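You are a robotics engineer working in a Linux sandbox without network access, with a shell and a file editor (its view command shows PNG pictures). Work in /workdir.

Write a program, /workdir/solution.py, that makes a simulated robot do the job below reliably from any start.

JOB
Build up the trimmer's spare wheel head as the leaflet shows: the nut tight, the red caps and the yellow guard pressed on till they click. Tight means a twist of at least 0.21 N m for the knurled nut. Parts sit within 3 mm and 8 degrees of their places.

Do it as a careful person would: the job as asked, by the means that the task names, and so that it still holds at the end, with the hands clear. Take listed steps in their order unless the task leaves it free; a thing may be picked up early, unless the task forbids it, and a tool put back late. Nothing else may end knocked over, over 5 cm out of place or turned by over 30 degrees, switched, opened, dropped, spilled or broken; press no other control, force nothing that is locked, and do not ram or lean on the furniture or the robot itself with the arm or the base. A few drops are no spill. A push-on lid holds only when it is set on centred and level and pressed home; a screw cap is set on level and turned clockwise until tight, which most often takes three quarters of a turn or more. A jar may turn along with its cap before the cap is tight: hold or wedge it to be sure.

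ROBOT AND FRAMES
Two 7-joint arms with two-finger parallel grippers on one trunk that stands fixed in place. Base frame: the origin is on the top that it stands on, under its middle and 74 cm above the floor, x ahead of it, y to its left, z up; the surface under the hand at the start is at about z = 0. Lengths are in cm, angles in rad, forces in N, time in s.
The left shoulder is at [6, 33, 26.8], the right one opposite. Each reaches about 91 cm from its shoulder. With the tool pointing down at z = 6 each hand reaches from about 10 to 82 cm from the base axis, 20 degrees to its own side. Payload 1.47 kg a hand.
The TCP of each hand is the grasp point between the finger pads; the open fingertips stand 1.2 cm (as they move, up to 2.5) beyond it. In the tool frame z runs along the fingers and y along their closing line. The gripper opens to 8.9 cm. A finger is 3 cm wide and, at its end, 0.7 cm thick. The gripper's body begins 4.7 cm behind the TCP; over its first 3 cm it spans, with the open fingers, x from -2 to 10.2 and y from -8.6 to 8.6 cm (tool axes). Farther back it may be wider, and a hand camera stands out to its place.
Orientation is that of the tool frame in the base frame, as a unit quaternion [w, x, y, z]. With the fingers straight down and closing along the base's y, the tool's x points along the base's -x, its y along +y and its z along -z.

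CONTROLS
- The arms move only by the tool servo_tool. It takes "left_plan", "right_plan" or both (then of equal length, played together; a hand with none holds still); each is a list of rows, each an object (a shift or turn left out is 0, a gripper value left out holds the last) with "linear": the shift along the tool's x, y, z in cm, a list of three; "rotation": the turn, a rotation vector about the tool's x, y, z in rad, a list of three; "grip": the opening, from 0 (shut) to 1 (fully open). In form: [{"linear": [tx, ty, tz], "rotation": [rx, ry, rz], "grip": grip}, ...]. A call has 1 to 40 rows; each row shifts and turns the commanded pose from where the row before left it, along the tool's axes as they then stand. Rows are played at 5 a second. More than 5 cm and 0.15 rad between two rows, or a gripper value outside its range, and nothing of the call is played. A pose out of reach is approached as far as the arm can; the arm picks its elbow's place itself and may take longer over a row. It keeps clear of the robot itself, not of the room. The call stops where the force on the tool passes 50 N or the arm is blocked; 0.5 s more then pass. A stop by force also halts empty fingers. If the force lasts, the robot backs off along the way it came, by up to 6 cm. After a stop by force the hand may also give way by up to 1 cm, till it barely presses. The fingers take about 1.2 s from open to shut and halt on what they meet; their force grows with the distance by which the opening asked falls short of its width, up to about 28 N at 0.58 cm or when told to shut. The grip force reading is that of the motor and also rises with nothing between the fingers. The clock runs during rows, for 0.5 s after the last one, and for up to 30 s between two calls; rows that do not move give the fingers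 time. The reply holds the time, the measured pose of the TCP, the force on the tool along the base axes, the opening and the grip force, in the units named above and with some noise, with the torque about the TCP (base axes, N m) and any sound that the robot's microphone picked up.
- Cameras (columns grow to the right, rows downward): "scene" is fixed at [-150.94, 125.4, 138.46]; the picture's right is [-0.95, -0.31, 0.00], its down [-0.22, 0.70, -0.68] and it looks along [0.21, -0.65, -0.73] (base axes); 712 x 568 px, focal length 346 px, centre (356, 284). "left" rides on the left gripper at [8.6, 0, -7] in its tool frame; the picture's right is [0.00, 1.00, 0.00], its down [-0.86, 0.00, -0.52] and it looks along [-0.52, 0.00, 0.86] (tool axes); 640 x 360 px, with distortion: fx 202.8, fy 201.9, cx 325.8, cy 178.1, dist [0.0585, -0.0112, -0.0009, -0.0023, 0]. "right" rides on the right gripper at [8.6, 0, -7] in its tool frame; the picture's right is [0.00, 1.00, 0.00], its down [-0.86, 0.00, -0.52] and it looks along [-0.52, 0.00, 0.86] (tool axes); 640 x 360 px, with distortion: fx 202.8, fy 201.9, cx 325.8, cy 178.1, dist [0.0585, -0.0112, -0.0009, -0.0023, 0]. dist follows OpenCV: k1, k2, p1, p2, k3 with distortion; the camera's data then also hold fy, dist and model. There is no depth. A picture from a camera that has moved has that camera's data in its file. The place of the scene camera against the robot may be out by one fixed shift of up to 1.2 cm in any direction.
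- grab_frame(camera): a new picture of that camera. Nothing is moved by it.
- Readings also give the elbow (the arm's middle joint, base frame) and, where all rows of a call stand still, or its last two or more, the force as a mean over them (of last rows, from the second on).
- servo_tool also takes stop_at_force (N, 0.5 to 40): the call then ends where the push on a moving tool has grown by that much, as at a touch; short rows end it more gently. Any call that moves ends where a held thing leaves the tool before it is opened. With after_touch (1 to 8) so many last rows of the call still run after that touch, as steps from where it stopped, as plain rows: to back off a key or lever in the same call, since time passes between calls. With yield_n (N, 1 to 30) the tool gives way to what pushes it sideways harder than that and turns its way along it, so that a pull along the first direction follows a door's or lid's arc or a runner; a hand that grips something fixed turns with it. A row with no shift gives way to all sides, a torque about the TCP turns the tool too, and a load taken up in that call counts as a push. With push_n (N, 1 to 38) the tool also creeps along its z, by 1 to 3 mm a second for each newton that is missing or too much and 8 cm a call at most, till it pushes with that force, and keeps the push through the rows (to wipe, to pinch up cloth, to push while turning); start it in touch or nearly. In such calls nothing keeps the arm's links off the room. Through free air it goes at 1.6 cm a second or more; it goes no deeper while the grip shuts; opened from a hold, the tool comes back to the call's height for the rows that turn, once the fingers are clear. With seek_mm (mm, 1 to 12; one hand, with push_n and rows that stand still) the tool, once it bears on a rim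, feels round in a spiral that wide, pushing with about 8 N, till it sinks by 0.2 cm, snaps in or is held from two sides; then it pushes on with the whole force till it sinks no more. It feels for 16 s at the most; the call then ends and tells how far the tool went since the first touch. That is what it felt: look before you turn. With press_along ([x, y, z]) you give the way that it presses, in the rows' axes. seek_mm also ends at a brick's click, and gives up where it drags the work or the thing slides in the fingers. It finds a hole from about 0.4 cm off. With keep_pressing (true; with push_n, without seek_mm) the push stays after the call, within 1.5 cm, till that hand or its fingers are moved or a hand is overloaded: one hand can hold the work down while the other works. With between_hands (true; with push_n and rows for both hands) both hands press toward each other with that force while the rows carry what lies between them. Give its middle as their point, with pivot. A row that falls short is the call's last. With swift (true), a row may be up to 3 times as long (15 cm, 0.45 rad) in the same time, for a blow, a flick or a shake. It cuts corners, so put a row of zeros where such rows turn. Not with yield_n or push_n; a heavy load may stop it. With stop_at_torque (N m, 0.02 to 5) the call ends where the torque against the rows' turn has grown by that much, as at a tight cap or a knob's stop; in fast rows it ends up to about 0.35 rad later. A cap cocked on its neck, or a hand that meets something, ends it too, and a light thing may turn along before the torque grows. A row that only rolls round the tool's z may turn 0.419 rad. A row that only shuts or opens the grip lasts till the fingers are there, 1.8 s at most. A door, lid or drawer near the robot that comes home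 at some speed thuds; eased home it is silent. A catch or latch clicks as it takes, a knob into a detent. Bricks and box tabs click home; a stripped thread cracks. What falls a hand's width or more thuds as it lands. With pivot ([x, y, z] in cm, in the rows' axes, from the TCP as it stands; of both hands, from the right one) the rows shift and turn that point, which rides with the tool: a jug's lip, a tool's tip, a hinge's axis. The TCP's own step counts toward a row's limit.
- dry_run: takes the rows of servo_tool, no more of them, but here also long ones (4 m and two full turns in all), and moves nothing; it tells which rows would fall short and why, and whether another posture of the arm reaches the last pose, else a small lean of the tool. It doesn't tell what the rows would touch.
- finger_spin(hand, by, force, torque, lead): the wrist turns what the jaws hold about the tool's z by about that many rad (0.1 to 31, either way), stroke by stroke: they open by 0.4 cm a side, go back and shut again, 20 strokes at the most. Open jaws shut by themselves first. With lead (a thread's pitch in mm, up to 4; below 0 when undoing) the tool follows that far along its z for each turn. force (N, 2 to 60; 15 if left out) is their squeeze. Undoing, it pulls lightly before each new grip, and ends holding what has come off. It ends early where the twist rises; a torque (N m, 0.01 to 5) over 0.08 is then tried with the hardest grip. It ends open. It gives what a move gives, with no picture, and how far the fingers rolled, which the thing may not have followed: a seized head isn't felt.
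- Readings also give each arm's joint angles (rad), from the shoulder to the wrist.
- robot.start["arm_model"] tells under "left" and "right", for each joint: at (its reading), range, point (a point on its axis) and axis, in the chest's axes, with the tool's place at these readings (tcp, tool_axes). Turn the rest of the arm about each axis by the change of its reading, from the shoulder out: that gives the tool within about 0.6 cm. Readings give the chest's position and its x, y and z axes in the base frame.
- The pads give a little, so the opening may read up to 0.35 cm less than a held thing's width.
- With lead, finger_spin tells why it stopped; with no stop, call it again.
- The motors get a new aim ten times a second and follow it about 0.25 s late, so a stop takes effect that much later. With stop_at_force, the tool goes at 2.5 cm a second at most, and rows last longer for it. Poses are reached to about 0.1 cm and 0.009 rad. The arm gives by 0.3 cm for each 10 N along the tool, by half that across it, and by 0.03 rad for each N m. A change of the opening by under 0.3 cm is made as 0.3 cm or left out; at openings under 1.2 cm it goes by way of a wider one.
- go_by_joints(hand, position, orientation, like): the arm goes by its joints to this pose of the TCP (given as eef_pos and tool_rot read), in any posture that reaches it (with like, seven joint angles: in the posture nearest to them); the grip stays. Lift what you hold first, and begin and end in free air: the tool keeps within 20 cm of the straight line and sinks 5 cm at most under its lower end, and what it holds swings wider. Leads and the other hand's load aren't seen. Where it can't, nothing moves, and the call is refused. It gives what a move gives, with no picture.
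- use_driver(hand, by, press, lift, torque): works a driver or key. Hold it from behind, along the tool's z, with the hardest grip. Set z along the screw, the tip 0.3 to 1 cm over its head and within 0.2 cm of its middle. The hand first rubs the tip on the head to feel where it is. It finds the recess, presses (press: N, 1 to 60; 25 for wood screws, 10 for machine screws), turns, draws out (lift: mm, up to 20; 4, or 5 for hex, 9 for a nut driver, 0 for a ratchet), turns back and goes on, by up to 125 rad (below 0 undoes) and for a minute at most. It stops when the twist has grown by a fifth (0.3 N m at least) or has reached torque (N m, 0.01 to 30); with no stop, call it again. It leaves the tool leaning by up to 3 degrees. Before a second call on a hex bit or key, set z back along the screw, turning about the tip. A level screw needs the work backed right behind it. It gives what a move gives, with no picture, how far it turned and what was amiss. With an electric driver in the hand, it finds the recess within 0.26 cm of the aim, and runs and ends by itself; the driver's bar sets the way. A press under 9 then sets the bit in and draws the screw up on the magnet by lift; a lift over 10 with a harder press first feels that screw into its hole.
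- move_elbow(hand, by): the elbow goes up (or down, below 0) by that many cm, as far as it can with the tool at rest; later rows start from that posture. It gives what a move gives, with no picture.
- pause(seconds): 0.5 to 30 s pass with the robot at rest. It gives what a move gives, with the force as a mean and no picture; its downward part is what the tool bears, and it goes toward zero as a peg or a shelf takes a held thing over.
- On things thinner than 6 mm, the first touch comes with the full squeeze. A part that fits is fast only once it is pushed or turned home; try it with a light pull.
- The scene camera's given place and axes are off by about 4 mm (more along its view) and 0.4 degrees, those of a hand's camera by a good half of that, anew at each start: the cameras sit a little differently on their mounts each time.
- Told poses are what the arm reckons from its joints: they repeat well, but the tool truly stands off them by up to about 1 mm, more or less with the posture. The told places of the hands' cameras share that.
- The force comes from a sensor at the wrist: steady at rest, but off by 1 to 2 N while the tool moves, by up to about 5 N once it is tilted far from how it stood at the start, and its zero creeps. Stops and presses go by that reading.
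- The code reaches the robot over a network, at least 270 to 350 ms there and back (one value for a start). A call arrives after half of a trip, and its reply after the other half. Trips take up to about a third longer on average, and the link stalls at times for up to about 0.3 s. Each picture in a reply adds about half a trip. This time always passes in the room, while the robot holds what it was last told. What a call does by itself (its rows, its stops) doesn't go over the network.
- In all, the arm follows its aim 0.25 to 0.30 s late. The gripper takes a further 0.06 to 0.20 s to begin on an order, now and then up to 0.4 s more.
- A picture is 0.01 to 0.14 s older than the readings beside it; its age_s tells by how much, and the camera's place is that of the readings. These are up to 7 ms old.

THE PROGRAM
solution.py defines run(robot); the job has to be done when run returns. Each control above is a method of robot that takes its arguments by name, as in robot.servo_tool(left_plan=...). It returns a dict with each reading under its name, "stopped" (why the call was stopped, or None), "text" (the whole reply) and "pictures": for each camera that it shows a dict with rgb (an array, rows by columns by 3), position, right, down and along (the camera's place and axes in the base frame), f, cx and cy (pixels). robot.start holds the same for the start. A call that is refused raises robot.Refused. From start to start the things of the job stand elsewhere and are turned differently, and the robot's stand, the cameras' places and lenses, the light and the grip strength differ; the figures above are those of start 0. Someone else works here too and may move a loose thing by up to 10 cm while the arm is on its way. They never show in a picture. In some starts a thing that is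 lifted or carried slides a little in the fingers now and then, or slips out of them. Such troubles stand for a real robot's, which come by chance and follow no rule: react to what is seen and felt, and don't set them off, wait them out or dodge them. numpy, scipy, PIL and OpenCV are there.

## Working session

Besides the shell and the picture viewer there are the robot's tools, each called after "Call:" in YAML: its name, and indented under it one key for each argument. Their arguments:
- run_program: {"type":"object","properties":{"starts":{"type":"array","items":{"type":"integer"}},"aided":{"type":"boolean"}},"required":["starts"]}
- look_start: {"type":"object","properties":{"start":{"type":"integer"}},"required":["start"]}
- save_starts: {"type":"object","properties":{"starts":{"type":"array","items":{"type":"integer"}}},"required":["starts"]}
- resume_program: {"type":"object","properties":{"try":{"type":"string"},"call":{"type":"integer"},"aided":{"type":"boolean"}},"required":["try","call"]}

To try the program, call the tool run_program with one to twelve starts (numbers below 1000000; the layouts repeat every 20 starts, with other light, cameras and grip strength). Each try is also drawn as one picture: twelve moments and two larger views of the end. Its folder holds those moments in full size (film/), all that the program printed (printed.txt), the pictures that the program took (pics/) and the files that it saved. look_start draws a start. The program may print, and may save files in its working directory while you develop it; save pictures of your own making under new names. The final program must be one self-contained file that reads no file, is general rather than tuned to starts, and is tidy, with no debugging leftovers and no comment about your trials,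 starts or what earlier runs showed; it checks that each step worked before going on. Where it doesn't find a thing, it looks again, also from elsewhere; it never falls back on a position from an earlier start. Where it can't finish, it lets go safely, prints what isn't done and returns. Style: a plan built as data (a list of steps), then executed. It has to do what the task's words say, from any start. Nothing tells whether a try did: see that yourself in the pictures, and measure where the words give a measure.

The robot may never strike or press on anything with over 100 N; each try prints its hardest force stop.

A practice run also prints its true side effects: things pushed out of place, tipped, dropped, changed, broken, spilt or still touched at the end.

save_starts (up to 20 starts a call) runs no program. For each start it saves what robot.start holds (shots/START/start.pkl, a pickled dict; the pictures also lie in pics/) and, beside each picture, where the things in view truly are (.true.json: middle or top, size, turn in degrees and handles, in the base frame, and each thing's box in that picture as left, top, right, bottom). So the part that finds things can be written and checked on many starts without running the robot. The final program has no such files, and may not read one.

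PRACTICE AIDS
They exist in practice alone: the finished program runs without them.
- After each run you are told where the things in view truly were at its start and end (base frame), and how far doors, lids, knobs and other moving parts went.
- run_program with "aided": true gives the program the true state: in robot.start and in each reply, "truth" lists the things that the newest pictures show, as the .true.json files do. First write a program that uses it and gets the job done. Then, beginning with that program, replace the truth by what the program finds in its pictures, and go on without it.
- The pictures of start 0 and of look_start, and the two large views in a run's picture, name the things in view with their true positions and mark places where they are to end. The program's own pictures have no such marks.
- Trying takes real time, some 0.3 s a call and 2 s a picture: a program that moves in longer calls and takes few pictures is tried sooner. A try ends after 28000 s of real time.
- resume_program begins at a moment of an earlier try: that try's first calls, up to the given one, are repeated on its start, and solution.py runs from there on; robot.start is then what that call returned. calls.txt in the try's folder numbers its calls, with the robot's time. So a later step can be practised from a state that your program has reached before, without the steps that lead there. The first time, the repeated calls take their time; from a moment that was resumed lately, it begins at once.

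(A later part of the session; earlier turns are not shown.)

```bash
cd /workdir && grep -n "" runs/024_start127/log.txt | sed -n '1,400p' | awk 'length<260' | sed -n '/17[0-9] /,$p' | head -150
```

```text
235:[170  276.7]    r servo 7  T([ 28.58 -20.52   9.52] y108.3 l[0.1 0.1]) F [-0.2, 0.2, 0.2] gap 8.89 j [ 1.5 -0.9 -1.1  2.4] 
236:[171  276.7]    look
237:[173  281.2]    r servo 10  T([ 28.49 -20.46   9.53] y179.7 l[-0.2 -0.1]) F [-0.3, 0.3, 0.2] gap 8.89 j [ 1.6 -1.1 -1.2  1.3] 
238:[174  281.2]    look
239:[174  281.2]    note cpu0.3 board[32.2 35.5]t0s0.78 board[ 33.4 -24.5]t0s0.88 guard[36.9 41.8]t0s0.68 cap[31.8 33.6]t0s0.74 guide[26.1 41.6]t0s0.73 block[37.9 30.9]t0s0.47 cap[ 38.5 -19.7]t0s0.83 pinch[ 28.5 -20.5]t0s0.76 nut[ 37.8 -26.1]t0s0.72
240:[174  281.2]    note cpu0.2 board[32.2 35.5]t0s0.78 board[ 33.4 -24.5]t0s0.88 guard[36.9 41.8]t0s0.68 cap[31.8 33.6]t0s0.74 guide[26.1 41.6]t0s0.73 block[37.9 30.9]t0s0.47 cap[ 38.5 -19.7]t0s0.83 nut[ 37.8 -26.1]t0s0.72 pinch[ 28.5 -20.5]t0s0.66
241:[174  281.2] < inspect [<pinch wheel [ 28.5   -20.492   0.893] y-1.5 t0.4 s0.71> [v171 v174]] cpu1.0 
242:[176  284.6]    r servo 1  T([ 27.65 -20.48   8.89] y178.5 l[0.3 0. ]) F [-0.2, 0.4, 0.3] gap 4.29 j [ 1.6 -1.1 -1.2  1.3] 
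243:[176  284.6] > close_on [right <pinch wheel [ 28.5   -20.492   0.893] y-1.5 t0.4 s0.71> G(T([ 27.68 -20.46   3.9 ] y178.5 l[0.2 0.3]) gap4.3 sd0True c0.1) [v171 v174]]
244:[177  285.6]    r servo 1  T([ 27.63 -20.42   6.9 ] y178.5 l[0.2 0.5]) F [-0.4, 0.4, 0.3] gap 4.29 j [ 1.6 -1.1 -1.3  1.4] 
245:[178  288.0]    r servo 8 {'stop_at_force': 4} T([ 27.68 -20.48   3.86] y178.5 l[0.2 0.5]) F [-0.3, 0.2, 0.4] gap 4.29 j [ 1.6 -1.  -1.4  1.4] 
246:[179  288.0]    look
247:[179  288.0]      refit close_on <pinch wheel [ 28.458 -20.537   0.886] y-1.5 t0.4 s0.71> d [-0.042 -0.046 -0.007] [ 0. -0. -0.] sup0.53 fill [0.83]
248:[179  288.0]      refit close_on <pinch wheel [ 28.507 -20.524   0.934] y-1.5 t0.4 s0.71> d [ 0.008 -0.032  0.041] [-0. -0. -0.] sup0.57 fill [0.99, 0.92, 0.83]
249:[180  290.2]    r servo 1  T([ 27.67 -20.48   3.87] y178.5 l[0.2 0.5]) F [-0.3, 0.1, 0.5] gap 2.73 j [ 1.6 -1.  -1.4  1.4] 
250:[181  291.6]    r servo 3  T([ 27.68 -20.49   5.34] y178.5 l[0.2 0.5]) F [-0.4, 0.2, -0.1] gap 2.73 j [ 1.6 -1.1 -1.3  1.4] 
251:[181  291.6] < close_on None cpu0.1 
252:[181  291.6] > set_on [right pinch wheel on the right ]
253:[183  295.4]    r servo 11  T([30.44 -6.3   9.6 ] y-146.4 l[0.3 0. ]) F [-0.1, 0.2, 0.3] gap 0.0 j [ 2.3 -1.  -1.4  1. ] ['stopped in row 7 (right hand): the held thing left the tool; the commanded pose is now the measured one']
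254:[183  295.4] PRINT pinch wheel on the right bush: the pinch wheel slipped out of the fingers
255:[183  295.4] > empty_hand []
256:[184  297.1]    r servo 4  T([30.42 -6.31 13.5 ] y-146.4 l[0.3 0. ]) F [-0.3, 0.2, 0.2] gap 0.0 j [ 2.3 -1.  -1.3  1. ] 
257:[184  297.1] < empty_hand None cpu0.0 
258:[184  297.1] > inspect [right <pinch wheel [ 30.212 -10.567   0.   ] y33.6 t0.0 s1.00>]
259:[186  298.7]    r servo 2  T([ 30.1  -10.54   8.58] y-144.0 l[ 0.1 -0. ]) F [-0.4, 0.5, 0.6] gap 0.0 j [ 2.1 -1.  -1.4  1. ] 
260:[187  301.2]    r servo 1  T([ 30.21 -10.54   8.57] y-144.0 l[ 0.2 -0.1]) F [-0.3, 0.4, 0.3] gap 8.89 j [ 2.1 -1.  -1.4  1. ] 
261:[188  301.2]    look
262:[190  304.9]    r servo 10  T([ 30.23 -10.54   8.61] y143.8 l[0. 0.]) F [-0.4, 0.2, 0.4] gap 8.89 j [ 2.1 -0.8 -1.4  2.1] 
263:[191  304.9]    look
264:[191  304.9]    note cpu0.4 board[32.2 35.5]t0s0.78 board[ 33.4 -24.5]t0s0.88 guard[36.9 41.8]t0s0.68 cap[31.8 33.6]t0s0.74 guide[26.1 41.6]t0s0.73 block[37.9 30.9]t0s0.47 pinch[ 30.2 -10.6]t0s1.00 cap[ 38.5 -19.8]t0s0.80 nut[ 37.9 -26.2]t0s0.73
265:[191  304.9]    note cpu0.1 board[32.2 35.5]t0s0.78 board[ 33.4 -24.5]t0s0.88 guard[36.9 41.8]t0s0.68 cap[31.8 33.6]t0s0.74 guide[26.1 41.6]t0s0.73 block[37.9 30.9]t0s0.47 pinch[ 30.2 -10.6]t0s1.00 cap[ 38.5 -19.8]t0s0.80 nut[ 37.9 -26.2]t0s0.73
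266:[191  304.9] PRINT pinch wheel on the right bush: no pinch wheel was where it had been seen
267:[191  304.9] > empty_hand []
268:[192  308.2]    r servo 4  T([ 30.19 -10.56  12.61] y144.0 l[-0.1 -0. ]) F [-0.4, 0.2, 0.1] gap 8.89 j [ 2.  -0.9 -1.2  2.1] 
269:[192  308.2] < empty_hand None cpu0.0 
270:[194  312.7]    r servo 17  T([31.05 11.1  23.93] y-90.2 l[-0.4 -0.1]) F [-0.2, 0.3, 0.3] gap 8.89 j [ 3.  -1.  -1.4  0.1] 
271:[195  312.7]    look
272:[195  312.7]    note cpu0.7 board[32.2 35.5]t0s0.78 board[ 33.4 -24.5]t0s0.88 guard[36.9 41.8]t0s0.68 cap[31.8 33.6]t0s0.74 guide[26.1 41.6]t0s0.73 block[37.9 30.9]t0s0.47 cap[ 38.5 -19.9]t0s0.75 nut[ 37.9 -26. ]t0s0.72
273:[197  316.1]    r servo 5  T([31.   -6.98 24.02] y-90.1 l[0.2 0.2]) F [-0.2, 0.1, 0.2] gap 8.89 j [ 2.4 -1.2 -1.   0.1] 
274:[198  316.1]    look
275:[198  316.1]    note cpu0.4 board[32.2 35.5]t0s0.78 board[ 33.4 -24.5]t0s0.88 guard[36.9 41.8]t0s0.68 cap[31.8 33.6]t0s0.74 guide[26.1 41.6]t0s0.73 block[37.9 30.9]t0s0.47 nut[ 37.9 -26.1]t0s0.75 cap[ 38.5 -19.8]t0s0.75 pinch[ 30.2 -11.1]t0s0.25
276:[200  319.0]    r servo 4  T([ 31.08 -24.98  24.05] y-90.1 l[0.1 0.2]) F [-0.1, 0.1, 0.5] gap 8.89 j [ 1.8 -1.6 -0.8 -0.2] 
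277:[201  319.0]    look
278:[201  319.0]    note cpu0.4 board[32.2 35.5]t0s0.78 board[ 33.4 -24.5]t0s0.88 guard[36.9 41.8]t0s0.68 cap[31.8 33.6]t0s0.74 guide[26.1 41.6]t0s0.73 block[37.9 30.9]t0s0.47 pinch[ 30.2 -11.1]t0s0.25 nut[ 37.8 -26.1]t0s0.83 cap[ 38.5 -19.7]t0s0.75
279:[203  322.4]    r servo 6  T([ 29.04 -48.1   24.06] y-89.7 l[0.  0.2]) F [-0.3, 0.1, 0.3] gap 8.89 j [ 1.2 -1.8 -0.8 -1. ] 
280:[205  326.7]    l servo 11  T([31.12  3.17 23.89] y90.2 l[-0.  -0.2]) F [-0.8, -0.4, 0.1] gap 8.84 j [ 0.3 -0.3  0.5 -0.8] 
281:[206  326.7]    look
282:[206  326.7]    note cpu1.4 board[ 33.4 -24.5]t0s0.88 board[32.4 35.6]t0s0.82 pinch[ 30.2 -11.1]t0s0.25 nut[ 37.8 -26.1]t0s0.83 cap[ 38.5 -19.7]t0s0.75 guide[26.3 41.6]t0s0.71 guard[37.2 41.9]t0s0.67 cap[32.  33.7]t0s0.64 block[38.2 30.9]t0s0.61
283:[208  330.8]    l servo 4  T([30.96 21.03 23.97] y90.3 l[0. 0.]) F [-0.7, -0.5, 0.0] gap 8.84 j [ 0.2 -0.7  0.2 -1.3] 
284:[209  330.8]    look
285:[209  330.8]    note cpu1.2 board[ 33.4 -24.5]t0s0.88 board[32.4 35.6]t0s0.82 pinch[ 30.2 -11.1]t0s0.25 nut[ 37.8 -26.1]t0s0.83 cap[ 38.5 -19.7]t0s0.75 cap[31.9 33.5]t0s0.68 guide[26.2 41.5]t0s0.68 guard[37.  41.7]t0s0.67 block[38.1 30.9]t0s0.64
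286:[211  335.4]    l servo 5  T([31.23 38.94 24.06] y89.7 l[0. 0.]) F [-0.6, -0.1, 0.2] gap 8.84 j [ 0.  -0.8 -0.2 -1.7] 
287:[212  335.4]    look
288:[212  335.4]    note cpu0.8 board[ 33.4 -24.5]t0s0.88 board[32.4 35.6]t0s0.82 pinch[ 30.2 -11.1]t0s0.25 nut[ 37.8 -26.1]t0s0.83 cap[ 38.5 -19.7]t0s0.75 guard[36.8 41.6]t0s0.73 guide[26.  41.5]t0s0.71 block[37.9 30.9]t0s0.68 cap[31.8 33.4]t0s0.60
289:[214  341.1]    l servo 12  T([25.87  7.17 19.92] y0.1 l[ 0.3 -0. ]) F [-1.1, -0.3, -0.1] gap 8.84 j [ 0.8 -0.5  0.1 -2.3] 
290:[215  341.1]    look
291:[215  341.1]    note cpu1.5 board[ 33.4 -24.5]t0s0.88 board[32.4 35.6]t0s0.82 nut[ 37.8 -26.1]t0s0.83 guide[26.2 41.4]t0s0.74 cap[ 38.5 -20.2]t0s0.71 cap[32.1 33.5]t0s0.70 guard[37.1 41.7]t0s0.69 block[38.1 30.9]t0s0.65 pinch[ 30.6 -11.6]t0s0.22
292:[217  345.2]    l servo 5  T([25.99 27.08 19.91] y-0.1 l[-0.6 -0. ]) F [-0.7, -0.6, -0.1] gap 8.84 j [ 0.5 -1.  -0.2 -2.7] 
293:[218  345.2]    look
294:[218  345.2]    note cpu0.9 board[ 33.4 -24.5]t0s0.88 board[32.4 35.6]t0s0.82 nut[ 37.8 -26.1]t0s0.83 cap[ 38.5 -20.2]t0s0.71 guard[37.1 41.7]t0s0.69 pinch[ 30.6 -11.6]t0s0.22 guide[26.1 41.4]t0s0.76 block[38.  30.8]t0s0.67 cap[31.9 33.3]t0s0.66
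295:[220  349.4]    l servo 4  T([26.1  42.97 20.13] y-0.1 l[0.2 0.2]) F [-1.2, -0.4, -0.1] gap 8.84 j [ 0.5 -1.3 -0.7 -2.9] 
296:[221  349.4]    look
297:[221  349.4]    note cpu1.2 board[ 33.4 -24.5]t0s0.88 board[32.4 35.6]t0s0.82 nut[ 37.8 -26.1]t0s0.83 cap[ 38.5 -20.2]t0s0.71 pinch[ 30.6 -11.6]t0s0.22 guide[26.  41.4]t0s0.76 guard[36.8 41.5]t0s0.70 cap[31.8 33.3]t0s0.69 block[37.8 30.8]t0s0.61
298:[223  354.9]    l servo 13  T([28.95 48.   24.05] y90.2 l[0.  0.2]) F [-1.0, -0.3, 0.1] gap 8.84 j [ 0.2 -0.9 -0.6 -1.7] 
299:[225  358.8]    r servo 13  T([26.08  7.18 19.59] y0.0 l[-0.3 -0.1]) F [-0.1, 0.0, 0.3] gap 8.89 j [ 2.9 -1.1 -1.3 -1.3] 
300:[226  359.8]    r servo 1  T([26.06  7.04 20.05] y-0.1 l[-0.3 -0. ]) F [-0.2, 0.2, 0.3] gap 8.89 j [ 2.9 -1.1 -1.3 -1.3] 
301:[227  359.8]    look
302:[227  359.8]    note cpu1.5 board[ 33.4 -24.5]t0s0.88 board[32.4 35.6]t0s0.82 nut[ 37.8 -26.1]t0s0.83 pinch[ 30.6 -11.6]t0s0.22 guide[26.  41.4]t0s0.76 cap[31.7 33.7]t0s0.79 cap[ 38.6 -19.8]t0s0.75 guard[36.6 41.9]t0s0.74 block[37.7 31.1]t0s0.67
303:[229  364.0]    r servo 5  T([ 26.04 -12.93  19.95] y-0.0 l[ 0.3 -0.1]) F [-0.3, 0.3, 0.5] gap 8.89 j [ 2.2 -1.4 -1.  -1.4] 
304:[230  364.0]    look
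305:[230  364.0]    note cpu0.5 board[ 33.4 -24.5]t0s0.88 board[32.4 35.6]t0s0.82 guide[26.  41.4]t0s0.76 cap[31.7 33.7]t0s0.79 guard[36.6 41.9]t0s0.74 cap[ 38.5 -19.8]t0s0.74 nut[ 37.8 -26.1]t0s0.74 block[37.7 32.2]t0s0.57
306:[232  371.3]    r servo 25  T([32.    7.08 19.87] y179.8 l[ 0.2 -0.1]) F [-0.2, 0.0, 0.1] gap 8.89 j [ 2.8 -0.4 -1.7  1.3] 
307:[233  371.3]    look
308:[233  371.3]    note cpu0.7 board[ 33.4 -24.5]t0s0.88 board[32.4 35.6]t0s0.82 guard[36.6 41.9]t0s0.74 nut[ 37.8 -26.1]t0s0.74 guide[25.9 41.5]t0s0.85 cap[ 38.5 -19.8]t0s0.82 cap[31.7 33.6]t0s0.81 block[37.8 31. ]t0s0.77 pinch[37.1 13.2]t0s0.36
309:[235  374.6]    r servo 5  T([ 32.01 -12.9   20.02] y-179.7 l[-0.5  0. ]) F [-0.1, 0.2, 0.4] gap 8.89 j [ 1.8 -0.8 -0.9  1.2] 
310:[236  374.6]    look
312:[238  377.4]    r servo 4  T([ 32.07 -28.99  19.95] y-179.9 l[ 0.1 -0. ]) F [-0.3, 0.1, 0.2] gap 8.89 j [ 1.3 -1.2 -0.9  0.9] 
313:[239  377.4]    look
315:[241  381.9]    r servo 12  T([ 28.9  -48.    24.16] y-90.3 l[ 0.1 -0.1]) F [-0.3, 0.3, 0.1] gap 8.89 j [ 1.2 -1.8 -0.8 -0.9] 
316:[243  386.4]    l servo 12  T([32.02  7.17 19.78] y179.8 l[-0.3 -0. ]) F [-1.1, -0.1, 0.1] gap 8.84 j [ 0.2 -0.4  0.6  0.6] 
317:[244  386.4]    look
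319:[246  389.6]    l servo 5  T([31.9  27.07 19.97] y-179.9 l[0.  0.2]) F [-0.9, -0.7, 0.3] gap 8.84 j [ 0.  -0.7  0.2  0.1] 
320:[247  389.6]    look
321:[247  389.6]    note cpu1.1 board[ 33.4 -24.5]t0s0.88 board[32.4 35.6]t0s0.82 nut[ 37.9 -26.1]t0s0.73 pinch[ 30.1 -10.4]t90s0.25 cap[ 38.4 -20. ]t0s0.77 guide[26.1 41.5]t0s0.77 guard[36.9 41.6]t0s0.74 block[37.9 30.9]t0s0.74 cap[31.8 33.5]t0s0.71
322:[249  393.9]    l servo 4  T([32.   42.97 19.92] y-179.9 l[0.1 0.2]) F [-0.8, -0.9, 0.4] gap 8.84 j [-0.2 -0.7 -0.2 -0.3] 
323:[250  393.9]    look
324:[250  393.9]    note cpu0.8 board[ 33.4 -24.5]t0s0.88 board[32.1 35.5]t0s0.83 nut[ 37.9 -26.1]t0s0.73 pinch[ 30.1 -10.4]t90s0.25 cap[ 38.4 -20. ]t0s0.77 guard[36.8 41.6]t0s0.79 guide[26.  41.5]t0s0.73 cap[31.7 33.4]t0s0.71 block[37.8 30.9]t0s0.67
325:[250  393.9] > inspect [right <pinch wheel [ 29.889 -10.962   1.29 ] y69.0 t90.0 s0.25>]
326:[252  399.1]    l servo 13  T([28.98 47.99 24.08] y90.0 l[0.2 0. ]) F [-0.8, -0.5, 0.1] gap 8.84 j [ 0.1 -0.8 -0.5 -1.7] 
327:[254  402.9]    r servo 13  T([ 29.92 -10.3    9.22] y-0.0 l[-0.1  0.2]) F [-0.2, -0.1, 0.3] gap 8.89 j [ 2.2 -1.5 -1.3 -1.4] 
328:[255  402.9]    look
329:[257  406.6]    r servo 10  T([ 30.13 -10.48   9.36] y-72.0 l[-0.2  0. ]) F [-0.3, 0.3, 0.3] gap 8.89 j [ 2.2 -1.4 -1.3 -0.2] 
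330:[258  406.6]    look
331:[258  406.6]    note cpu0.3 board[ 33.4 -24.5]t0s0.88 board[32.1 35.5]t0s0.83 cap[ 38.4 -20. ]t0s0.77 guard[36.8 41.6]t0s0.79 guide[26.  41.5]t0s0.73 cap[31.7 33.4]t0s0.71 block[37.8 30.9]t0s0.67 nut[ 37.9 -26.1]t0s0.74 pinch[ 30.2 -10.4]t90s0.27
332:[258  406.6]    note cpu0.3 board[ 33.4 -24.5]t0s0.88 board[32.1 35.5]t0s0.83 guard[36.8 41.6]t0s0.79 guide[26.  41.5]t0s0.73 cap[31.7 33.4]t0s0.71 block[37.8 30.9]t0s0.67 pinch[ 30.2 -10.4]t90s0.27 cap[ 38.5 -19.8]t0s0.78 nut[ 37.9 -26.1]t0s0.73
333:[258  406.6] PRINT pinch wheel on the right bush: no pinch wheel was where it had been seen
334:[258  406.6] > empty_hand []
335:[259  409.9]    r servo 4  T([ 30.17 -10.45  13.38] y-72.0 l[-0.2  0. ]) F [-0.2, 0.1, 0.0] gap 8.89 j [ 2.2 -1.4 -1.2 -0.2] 
336:[259  409.9] < empty_hand None cpu0.0 
337:[261  412.4]    r servo 6  T([30.82 11.04 24.03] y-89.7 l[ 0.3 -0. ]) F [-1.0, 0.2, 0.2] gap 8.89 j [ 3.  -1.  -1.4  0.1] 
338:[262  412.4]    look
339:[262  412.4]    note cpu0.6 board[ 33.4 -24.5]t0s0.88 board[32.1 35.5]t0s0.83 guard[36.8 41.6]t0s0.79 guide[26.  41.5]t0s0.73 cap[31.7 33.4]t0s0.71 block[37.8 30.9]t0s0.67 cap[ 38.5 -19.9]t0s0.74 nut[ 37.9 -26. ]t0s0.63
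340:[264  415.5]    r servo 4  T([30.95 -6.96 23.9 ] y-90.2 l[0.2 0.2]) F [-0.2, 0.2, 0.0] gap 8.89 j [ 2.4 -1.2 -1.   0.1] 
341:[265  415.5]    look
342:[265  415.5]    note cpu0.4 board[ 33.4 -24.5]t0s0.88 board[32.1 35.5]t0s0.83 guard[36.8 41.6]t0s0.79 guide[26.  41.5]t0s0.73 cap[31.7 33.4]t0s0.71 block[37.8 30.9]t0s0.67 nut[ 37.9 -26.1]t0s0.75 cap[ 38.5 -19.8]t0s0.72 pinch[ 30.2 -11.1]t0s0.15
343:[267  418.5]    r servo 4  T([ 31.03 -24.87  24.06] y-89.9 l[0.  0.2]) F [-0.1, 0.2, 0.2] gap 8.89 j [ 1.9 -1.6 -0.8 -0.2] 
344:[268  418.5]    look
345:[268  418.5]    note cpu0.4 board[ 33.4 -24.5]t0s0.88 board[32.1 35.5]t0s0.83 guard[36.8 41.6]t0s0.79 guide[26.  41.5]t0s0.73 cap[31.7 33.4]t0s0.71 block[37.8 30.9]t0s0.67 pinch[ 30.2 -11.1]t0s0.15 nut[ 37.8 -26.1]t0s0.81 cap[ 38.5 -19.7]t0s0.74
346:[270  422.5]    r servo 6  T([ 29.11 -47.89  24.1 ] y-89.9 l[-0.2  0. ]) F [-0.2, 0.1, -0.1] gap 8.89 j [ 1.2 -1.7 -0.8 -1. ] 
347:[272  426.5]    l servo 10  T([31.06  3.2  24.05] y90.1 l[0.1 0.1]) F [-1.1, -0.4, -0.1] gap 8.84 j [ 0.5 -0.3  0.3 -0.8] 
348:[273  426.5]    look
349:[273  426.5]    note cpu1.4 board[ 33.4 -24.5]t0s0.88 board[32.4 35.6]t0s0.83 guard[36.8 41.6]t0s0.79 pinch[ 30.2 -11.1]t0s0.15 nut[ 37.8 -26.1]t0s0.81 cap[ 38.5 -19.7]t0s0.74 guide[26.4 41.7]t0s0.67 cap[32.1 33.7]t0s0.65 block[38.3 31. ]t0s0.59
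350:[275  431.1]    l servo 4  T([31.   20.95 23.96] y90.1 l[ 0.2 -0. ]) F [-0.9, -0.3, 0.4] gap 8.84 j [ 0.4 -0.7  0.  -1.1] 
351:[276  431.1]    look
352:[276  431.1]    note cpu1.1 board[ 33.4 -24.5]t0s0.88 board[32.4 35.6]t0s0.83 pinch[ 30.2 -11.1]t0s0.15 nut[ 37.8 -26.1]t0s0.81 cap[ 38.5 -19.7]t0s0.74 guard[37.  41.7]t0s0.70 guide[26.2 41.6]t0s0.66 cap[31.9 33.5]t0s0.66 block[38.  30.9]t0s0.62
353:[278  434.9]    l servo 5  T([31.01 39.14 23.98] y90.0 l[-0.2 -0. ]) F [-1.1, -0.1, 0.0] gap 8.84 j [ 0.2 -0.8 -0.4 -1.5] 
354:[279  434.9]    look
355:[279  434.9]    note cpu0.7 board[ 33.4 -24.5]t0s0.88 board[32.4 35.6]t0s0.83 pinch[ 30.2 -11.1]t0s0.15 nut[ 37.8 -26.1]t0s0.81 cap[ 38.5 -19.7]t0s0.74 guard[36.8 41.6]t0s0.74 block[37.9 30.9]t0s0.71 guide[26.1 41.5]t0s0.70 cap[31.8 33.5]t0s0.62
356:[281  440.6]    l servo 13  T([25.94  7.08 19.93] y-0.1 l[0.2 0. ]) F [-1.3, -0.5, -0.1] gap 8.84 j [ 1.  -0.5 -0.1 -2.2] 
357:[282  440.6]    look
358:[282  440.6]    note cpu1.3 board[ 33.4 -24.5]t0s0.88 board[32.4 35.6]t0s0.83 pinch[ 30.2 -11.1]t0s0.15 nut[ 37.8 -26.1]t0s0.81 guide[26.1 41.5]t0s0.70 cap[32.  33.5]t0s0.71 cap[ 38.5 -20.2]t0s0.70 guard[37.1 41.7]t0s0.68 block[38.1 30.9]t0s0.65
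359:[284  445.5]    l servo 5  T([25.95 27.07 19.94] y-0.2 l[-0.2 -0.1]) F [-0.9, -0.8, 0.1] gap 8.84 j [ 0.7 -1.1 -0.3 -2.6] 
360:[285  445.5]    look
361:[285  445.5]    note cpu0.8 board[ 33.4 -24.5]t0s0.88 board[32.4 35.6]t0s0.83 pinch[ 30.2 -11.1]t0s0.15 nut[ 37.8 -26.1]t0s0.81 cap[ 38.5 -20.2]t0s0.70 guard[37.1 41.7]t0s0.68 guide[26.1 41.4]t0s0.75 cap[31.9 33.3]t0s0.67 block[38.  30.8]t0s0.67
362:[287  448.7]    l servo 4  T([25.99 43.   20.04] y0.3 l[-0.2 -0.1]) F [-0.9, -0.6, 0.1] gap 8.84 j [ 0.5 -1.3 -0.7 -2.9] 
363:[288  448.7]    look
364:[288  448.7]    note cpu1.1 board[ 33.4 -24.5]t0s0.88 board[32.4 35.6]t0s0.83 pinch[ 30.2 -11.1]t0s0.15 nut[ 37.8 -26.1]t0s0.81 cap[ 38.5 -20.2]t0s0.70 guide[26.  41.4]t0s0.75 cap[31.7 33.3]t0s0.70 guard[36.8 41.5]t0s0.70 block[37.8 30.8]t0s0.61
365:[290  454.7]    l servo 12  T([28.98 48.03 23.99] y89.8 l[ 0.2 -0.2]) F [-1.6, -0.5, 0.2] gap 8.84 j [ 0.2 -0.9 -0.6 -1.7] 
366:[292  459.2]    r servo 13  T([26.09  6.86 19.77] y-0.2 l[-0.2 -0.1]) F [-0.4, -0.1, 0.0] gap 8.89 j [ 2.9 -1.1 -1.3 -1.3] 
367:[293  461.1]    r servo 1  T([25.93  7.18 19.98] y0.2 l[-0.2 -0.1]) F [-0.3, 0.1, 0.1] gap 8.89 j [ 2.9 -1.1 -1.3 -1.3] 
368:[294  461.1]    look
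369:[294  461.1]    note cpu1.4 board[ 33.4 -24.5]t0s0.88 board[32.4 35.6]t0s0.83 pinch[ 30.2 -11.1]t0s0.15 guide[26.  41.4]t0s0.75 cap[31.7 33.6]t0s0.78 cap[ 38.6 -19.8]t0s0.76 guard[36.6 41.9]t0s0.74 nut[ 37.9 -26.1]t0s0.69 block[37.8 31.1]t0s0.68
370:[296  465.2]    r servo 5  T([ 25.96 -12.95  19.98] y0.1 l[0.5 0.1]) F [-0.2, 0.1, 0.1] gap 8.89 j [ 2.2 -1.4 -1.  -1.4] 
371:[297  465.2]    look
372:[297  465.2]    note cpu0.5 board[ 33.4 -24.5]t0s0.88 board[32.4 35.6]t0s0.83 guide[26.  41.4]t0s0.75 cap[31.7 33.6]t0s0.78 guard[36.6 41.9]t0s0.74 nut[ 37.8 -26.1]t0s0.75 cap[ 38.5 -19.8]t0s0.75 block[37.7 31.1]t0s0.63 pinch[ 29.9 -10.3]t90s0.14
373:[299  472.4]    r servo 25  T([32.13  7.07 19.87] y179.8 l[ 0.5 -0.2]) F [-0.2, 0.0, 0.1] gap 8.89 j [ 2.8 -0.3 -1.7  1.3] 
374:[300  472.4]    look
375:[300  472.4]    note cpu0.6 board[ 33.4 -24.5]t0s0.88 board[32.4 35.6]t0s0.83 guard[36.6 41.9]t0s0.74 nut[ 37.8 -26.1]t0s0.75 pinch[ 29.9 -10.3]t90s0.14 guide[25.9 41.5]t0s0.85 cap[ 38.5 -19.8]t0s0.82 cap[31.7 33.6]t0s0.80 block[37.7 31. ]t0s0.73
376:[302  475.6]    r servo 5  T([ 32.   -12.94  19.95] y-179.8 l[-0.1  0.3]) F [-0.3, 0.0, 0.0] gap 8.89 j [ 1.7 -0.8 -0.9  1.2] 
377:[303  475.6]    look
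378:[303  475.6]    note cpu0.4 board[ 33.4 -24.5]t0s0.88 board[32.4 35.6]t0s0.83 guard[36.6 41.9]t0s0.74 guide[25.9 41.5]t0s0.85 cap[31.7 33.6]t0s0.80 block[37.7 31. ]t0s0.73 nut[ 37.9 -26.1]t0s0.79 cap[ 38.5 -19.7]t0s0.76 pinch[ 29.9 -10.3]t90s0.14
379:[305  479.2]    r servo 4  T([ 32.03 -28.91  20.03] y-179.9 l[-0.1 -0.2]) F [-0.2, 0.1, 0.0] gap 8.89 j [ 1.3 -1.2 -0.9  0.9] 
380:[306  479.2]    look
381:[306  479.2]    note cpu0.4 board[ 33.4 -24.5]t0s0.88 board[32.4 35.6]t0s0.83 guard[36.6 41.9]t0s0.74 guide[25.9 41.5]t0s0.85 cap[31.7 33.6]t0s0.80 block[37.7 31. ]t0s0.73 cap[ 38.5 -19.7]t0s0.79 nut[ 37.9 -26.1]t0s0.73 pinch[ 30.1 -10.4]t90s0.15
382:[308  483.9]    r servo 13  T([ 28.93 -47.99  23.96] y-90.2 l[0.2 0. ]) F [-0.2, 0.0, -0.1] gap 8.89 j [ 1.2 -1.8 -0.8 -1. ] 
383:[310  488.5]    l servo 13  T([32.1   7.15 19.97] y180.0 l[-0.1  0.1]) F [-1.7, -0.7, 0.3] gap 8.84 j [ 0.2 -0.4  0.6  0.6] 
384:[311  488.5]    look
385:[311  488.5]    note cpu0.4 board[ 33.4 -24.5]t0s0.88 board[32.4 35.6]t0s0.83 guard[36.6 41.9]t0s0.74 nut[ 37.9 -26.1]t0s0.73 guide[26.2 41.5]t0s0.79 cap[ 38.4 -20. ]t0s0.75 block[38.  30.9]t0s0.75 cap[31.9 33.5]t0s0.72 pinch[ 29.6 -11.6]t0s0.14
386:[313  492.4]    l servo 5  T([31.96 26.93 20.02] y180.0 l[-0.1  0.1]) F [-1.4, -0.6, 0.2] gap 8.84 j [ 0.1 -0.7  0.2  0.1] 
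387:[314  492.4]    look
```

```bash
cd /workdir && cat src/a_geometry.py src/b_things.py
```

```text
"""Builds up the trimmer's spare wheel head, following its leaflet.

Lengths are in cm, angles in degrees, forces in N. Every thing has its own frame,
with the origin in the middle of its underside and, once assembled, the casting's axes.
"""
from dataclasses import dataclass, field
from functools import lru_cache
from itertools import chain, combinations, islice, product
from typing import Callable

import cv2
import numpy as np
from scipy.spatial import ConvexHull
from scipy.spatial.transform import Rotation


# ---------------------------------------------------------------- geometry

UP = np.array([0., 0., 1.])
POINTING_DOWN = np.diag([-1., 1., -1.])


def turn(vector):
    """Rotation matrix of a rotation vector in rad."""
    return cv2.Rodrigues(np.asarray(vector, float))[0]


def turn_vector(matrix):
    return Rotation.from_matrix(matrix).as_rotvec()


def about_z(angle):
    return turn([0, 0, np.radians(angle)])


def about_x(angle):
    return turn([np.radians(angle), 0, 0])


def about_y(angle):
    return turn([0, np.radians(angle), 0])


def wrap(angle):
    return (angle + 180) % 360 - 180


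def heading(vector):
    return np.degrees(np.arctan2(vector[1], vector[0]))


def length(vector):
    return np.linalg.norm(vector, axis=-1)


def unit(vector):
    return vector / (length(vector)[..., None] + 1e-9)


def lean_and_yaw(matrix):
    """Splits a rotation into a turn about z followed by a lean (a level rotation vector)."""
    axis = np.cross(UP, matrix[:, 2])
    size = length(axis)
    lean = np.arctan2(size, matrix[2, 2]) * (axis / size if size > 1e-9 else np.array([1., 0, 0]))
    return lean, heading((turn(-lean) @ matrix)[:, 0])


class Pose:
    """A rigid placement; `a @ b` chains two and `a(points)` maps points."""

    def __init__(self, p=(0, 0, 0), R=np.eye(3)):
        self.p, self.R = np.array(p, float), np.array(R, float)

    def __call__(self, points):
        return np.asarray(points, float) @ self.R.T + self.p

    def __matmul__(self, other):
        return Pose(self(other.p), self.R @ other.R)

    def inverse(self):
        return Pose(-self.p @ self.R, self.R.T)

    def nudged(self, twist):
        """Shifted by twist[:3] and turned by twist[3:] about its own origin, in the outer axes."""
        return Pose(self.p + twist[:3], turn(twist[3:6]) @ self.R)

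    def shifted(self, shift):
        return Pose(self.p + shift, self.R)

    def raised(self, height):
        return self.shifted(height * UP)

    def near(self, other, distance, angle):
        return length(self.p - other.p) < distance and np.degrees(length(turn_vector(self.R.T @ other.R))) < angle

    @property
    def yaw(self):
        return lean_and_yaw(self.R)[1]

    @property
    def tilt(self):
        return np.degrees(np.arccos(np.clip(self.R[2, 2], -1, 1)))


def level(x, y, z, yaw=0.):
    return Pose((x, y, z), about_z(yaw))


def tool_pose(p, yaw, pitch=0.):
    """The tool pointing down. At yaw 0 the camera is on the -x side; pitch lowers that side."""
    return Pose(p, about_z(yaw) @ about_y(-pitch) @ POINTING_DOWN)


def circle(radius, x=0., y=0., sides=32):
    angles = np.arange(sides) * 2 * np.pi / sides
    return np.c_[x + radius * np.cos(angles), y + radius * np.sin(angles)]


def rectangle(x0, x1, y0, y1, corner=0.):
    if not corner:
        return np.array([(x0, y0), (x1, y0), (x1, y1), (x0, y1)], float)
    inner = rectangle(x0 + corner, x1 - corner, y0 + corner, y1 - corner)
    points = np.vstack([circle(corner, x, y, 24) for x, y in inner])
    return points[ConvexHull(points).vertices]


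def layer(outline, z):
    return np.c_[outline, np.full(len(outline), z)]


def prism(outline, z0, z1):
    return np.vstack([layer(outline, z0), layer(outline, z1)])


def box(x0, x1, y0, y1, z0, z1):
    return prism(rectangle(x0, x1, y0, y1), z0, z1)


def cushion(half_x, half_y, corner, z0, z1, fillet):
    """A block with rounded corners and a rounded top edge."""
    def outline(inset):
        return rectangle(inset - half_x, half_x - inset, inset - half_y, half_y - inset, corner - inset)
    arc = np.radians([0, 22.5, 45, 67.5, 90])
    return np.vstack([layer(outline(0), z0)] + [
        layer(outline(fillet * (1 - np.cos(a))), z1 - fillet * (1 - np.sin(a))) for a in arc])


class Shape:
    """A union of convex solids, each given by its corners, with the rims of holes drawn on it."""

    def __init__(self, solids, rims=(), spacing=.2):
        self.solids = solids
        self.corners = np.vstack(solids)
        self.middle = (self.corners.min(0) + self.corners.max(0)) / 2
        self.radius = length(self.corners - self.middle).max()
        self.planes, edges = [], []
        for corners in solids:
            hull = ConvexHull(corners)
            normals = hull.equations[:, :3]
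            self.planes.append(np.unique(hull.equations.round(5) + 0., axis=0))
            for face, neighbours in enumerate(hull.neighbors):
                for k, other in enumerate(neighbours):
                    if face < other and normals[face] @ normals[other] < .9999:
                        ends = corners[np.delete(hull.simplices[face], k)]
                        edges.append((*ends, normals[face], normals[other]))
        for rim, normal in rims:
            edges += [(a, b, normal, normal) for a, b in zip(rim, np.roll(rim, 1, axis=0))]
        samples = []
        for a, b, first, second in edges:
            count = int(np.ceil(length(b - a) / spacing))
            samples += [(a + (b - a) * (i + .5) / count, (b - a) / count, first, second) for i in range(count)]
        self.points, self.steps, self.first, self.second = np.array(samples).transpose(1, 0, 2)
        bend = (self.first * self.second).sum(1)
        self.drawn = (bend < .7) | (bend > .9999)

    def edges(self, eye):
        """Indices of the edge points that can be seen from eye."""
        rays = eye - self.points
        first, second = (rays * self.first).sum(1) > 0, (rays * self.second).sum(1) > 0
        index = np.flatnonzero((first != second) | (first & self.drawn))
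        return index[~self.hides(eye, self.points[index], -.02)]

    def hides(self, eye, points, margin=0.):
        """Tells for each point whether this shape, grown by margin, stands between it and eye."""
        hidden = np.zeros(len(points), bool)
        for planes in self.planes:
            start = planes[:, :3] @ eye + planes[:, 3] - margin
            rate = (points - eye) @ planes[:, :3].T
            cross = -start / np.where(np.abs(rate) < 1e-9, 1e-9, rate)
            enter = np.where(rate <= -1e-9, cross, 0).max(1, initial=0)
            leave = np.where(rate > -1e-9, cross, 1).min(1, initial=1)
            hidden |= enter < leave
        return hidden

    def contains(self, points):
        """Tells whether any of the points lies inside this shape."""
        for corners, planes in zip(self.solids, self.planes):
            near = points[((points > corners.min(0)) & (points < corners.max(0))).all(1)]
            if len(near) and (near @ planes[:, :3].T + planes[:, 3]).max(1).min() < 0:
                return True
        return False


def collides(shape, pose, things):
    """Tells whether a shape so placed cuts into one of the things."""
    corners = pose(shape.corners)
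    low, high = corners.min(0), corners.max(0)
    for thing in things:
        if (thing.corners.min(0) < high).all() and (thing.corners.max(0) > low).all():
            other, relative = thing.kind.shape, pose.inverse() @ thing.pose
            if shape.contains(relative(other.points)) or other.contains(relative.inverse()(shape.points)):
                return True
    return False


def holes(radius, z, *centres, facing=1):
    return [(layer(circle(radius, x, y, 24), z), facing * UP) for x, y in centres]


def through_holes(radius, height, *centres):
    return holes(radius, height, *centres) + holes(radius, 0, *centres, facing=-1)


# ---------------------------------------------------------------- the things of the job

DECK = 4.6
LEFT_SPINDLE, RIGHT_SPINDLE, STUD, DOWEL = (0., 1.455), (0., -2.), (-5.81, -.57), (-3.81, -.57)
GUARD_PINS = [(4.47, 1.87), (4.47, -1.87)]

# Middle and spread of each colour, as the logarithms of red and of blue over green, less the bench's.
COLOURS = {
    'bench': ((0, 0), (.05, .05)), 'green': ((-.33, -.42), (.15, .17)), 'slate': ((.125, .29), (.035, .04)),
    'grey': ((.21, .21), (.045, .055)), 'red': ((1.1, .16), (.25, .12)), 'blue': ((-.25, .8), (.13, .2)),
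    'yellow': ((.38, -.65), (.09, .3)), 'tan': ((.41, -.11), (.05, .06))}


@dataclass
class Grip:
    """Where an upright part is taken: the point between the fingertips, and the tool's yaw on the part."""
    width: float
    tips: tuple
    yaw: float = 0.


@dataclass(eq=False)
class Kind:
    name: str
    colours: tuple
    shape: Shape
    grip: Grip = None
    count: int = 1
    shade: tuple = (0, 9)                           # the range of its brightness, with the bench's as 1
    round: bool = False
    falls: list = field(default_factory=list)       # the other ways it can come to rest, as rotations


@dataclass(eq=False)
class Thing:
    kind: Kind
    pose: Pose
    score: float = 1.

    @property
    def middle(self):
        return self.pose(self.kind.shape.middle)

    @property
    def corners(self):
        return self.pose(self.kind.shape.corners)

    @property
    def foot(self):
        return self.corners[:, 2].min()

    @property
    def top(self):
        return self.corners[:, 2].max()

    @property
    def fallen(self):
        return self.pose.tilt > 30


def post(radius, centre, z0, z1):
    return prism(circle(radius, *centre, sides=16), z0, z1)


def ring(radius, height, bore):
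    return Shape([prism(circle(radius), 0, height)], through_holes(bore, height, (0, 0)))


def chamfered(radius, z0, z1, chamfer):
    return np.vstack([prism(circle(radius), z0, z1 - chamfer), layer(circle(radius - chamfer), z1)])


CASTING = Kind('head casting', ('green',), Shape(
    [cushion(9.17, 7.78, 1.43, 0, 1.77, .43), cushion(7.8, 4.6, 1.27, 1.77, DECK, .28),
     post(.39, LEFT_SPINDLE, DECK, 7.27), post(.39, RIGHT_SPINDLE, DECK, 7.27), post(.29, STUD, DECK, 7.27),
     post(.2, DOWEL, DECK, 5.77), *[post(.24, pin, DECK, 5.52) for pin in GUARD_PINS]],
    holes(.56, 1.8, *rectangle(-7.21, 7.21, -6.32, 6.32)), spacing=.3))
LEAFLET = Kind('leaflet', ('grey',), Shape(
    [np.array([(x, y, z) for x, z in ((0, 0), (13.5, 0), (13.5, 26.45)) for y in (-21, 21)])], spacing=.8))
BOARD = Kind('board', ('slate',), Shape([box(-11, 11, -11, 11, 0, .9)], spacing=.6), count=2)
BLOCK = Kind('rest block', ('tan',), Shape([box(-1.2, 1.2, -2.2, 2.2, 0, .7)]))

BUSH = Kind('flanged bush', ('yellow',), Shape(
    [chamfered(.95, 0, .42, .06), chamfered(.64, .42, 2, .06)], through_holes(.4, 2, (0, 0))),
    Grip(1.3, (0, 0, .75)), count=2, round=True, falls=[about_y(100), about_y(180)])
SHIELD = Kind('dust shield', ('grey',), Shape(
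    [prism(rectangle(-2.25, 2.25, -4.02, 4.02, .55), 0, .18), box(2, 2.27, -2.75, 2.75, .18, 1.92)],
    through_holes(.73, .18, (-.75, 1.73), (-.75, -1.73))), Grip(.27, (2.135, 0, .7), 90),
    shade=(0, .8), falls=[about_y(-157)])
FEED_WHEEL = Kind('feed wheel', ('grey',), ring(1.91, 1.2, .68), Grip(3.85, (.8, 0, .5)),
                  shade=(.25, 9), round=True, falls=[about_y(90)])
PINCH_WHEEL = Kind('pinch wheel', ('grey',), ring(1.29, 1.2, .68), Grip(2.7, (.8, 0, .5)),
                   shade=(.25, 9), round=True, falls=[about_y(90)])
CAP = Kind('spindle cap', ('red',), Shape(
    [np.vstack([prism(circle(.85), 0, 1.27), layer(circle(.47), 1.6)])], holes(.4, 0, (0, 0), facing=-1)),
    Grip(1.7, (0, 0, .45)), count=2, round=True, falls=[about_y(90), about_y(180)])
GUIDE = Kind('edge guide', ('blue',), Shape(
    [prism(np.vstack([rectangle(-2.55, 1.52, -1.3, 1.3), [(2.55, .42), (2.55, -.42)]]), 0, 1.6)],
    through_holes(.31, 1.6, (.85, 0), (-1.15, 0))), Grip(2.6, (-.5, 0, .4)), falls=[about_x(90), about_y(-90)])
NUT = Kind('knurled nut', ('yellow', 'tan'), Shape(
    [chamfered(1.38, .65, 1.6, .075), prism(circle(.7), 0, .65)], through_holes(.3, 1.6, (0, 0)) + holes(1.28, 1.6, (0, 0))),
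    Grip(2.8, (0, 0, .5)), round=True, falls=[about_y(44), about_y(90), about_y(180)])
GUARD = Kind('finger guard', ('yellow',), Shape(
    [box(-2.3, 2.3, -2.8, 2.8, 4.1, 4.25), box(1.95, 2.3, -2.8, 2.8, 0, 4.1), box(.37, 2.3, -2.8, 2.8, 0, 1.22)],
    through_holes(.26, 1.22, (1.3, 1.87), (1.3, -1.87))), Grip(5.6, (1.4, 0, 2.5)),
    falls=[about_y(90), about_y(-56), about_y(180), about_x(90), about_x(-90)])
PARTS = [BUSH, SHIELD, FEED_WHEEL, PINCH_WHEEL, CAP, GUIDE, NUT, GUARD]
```

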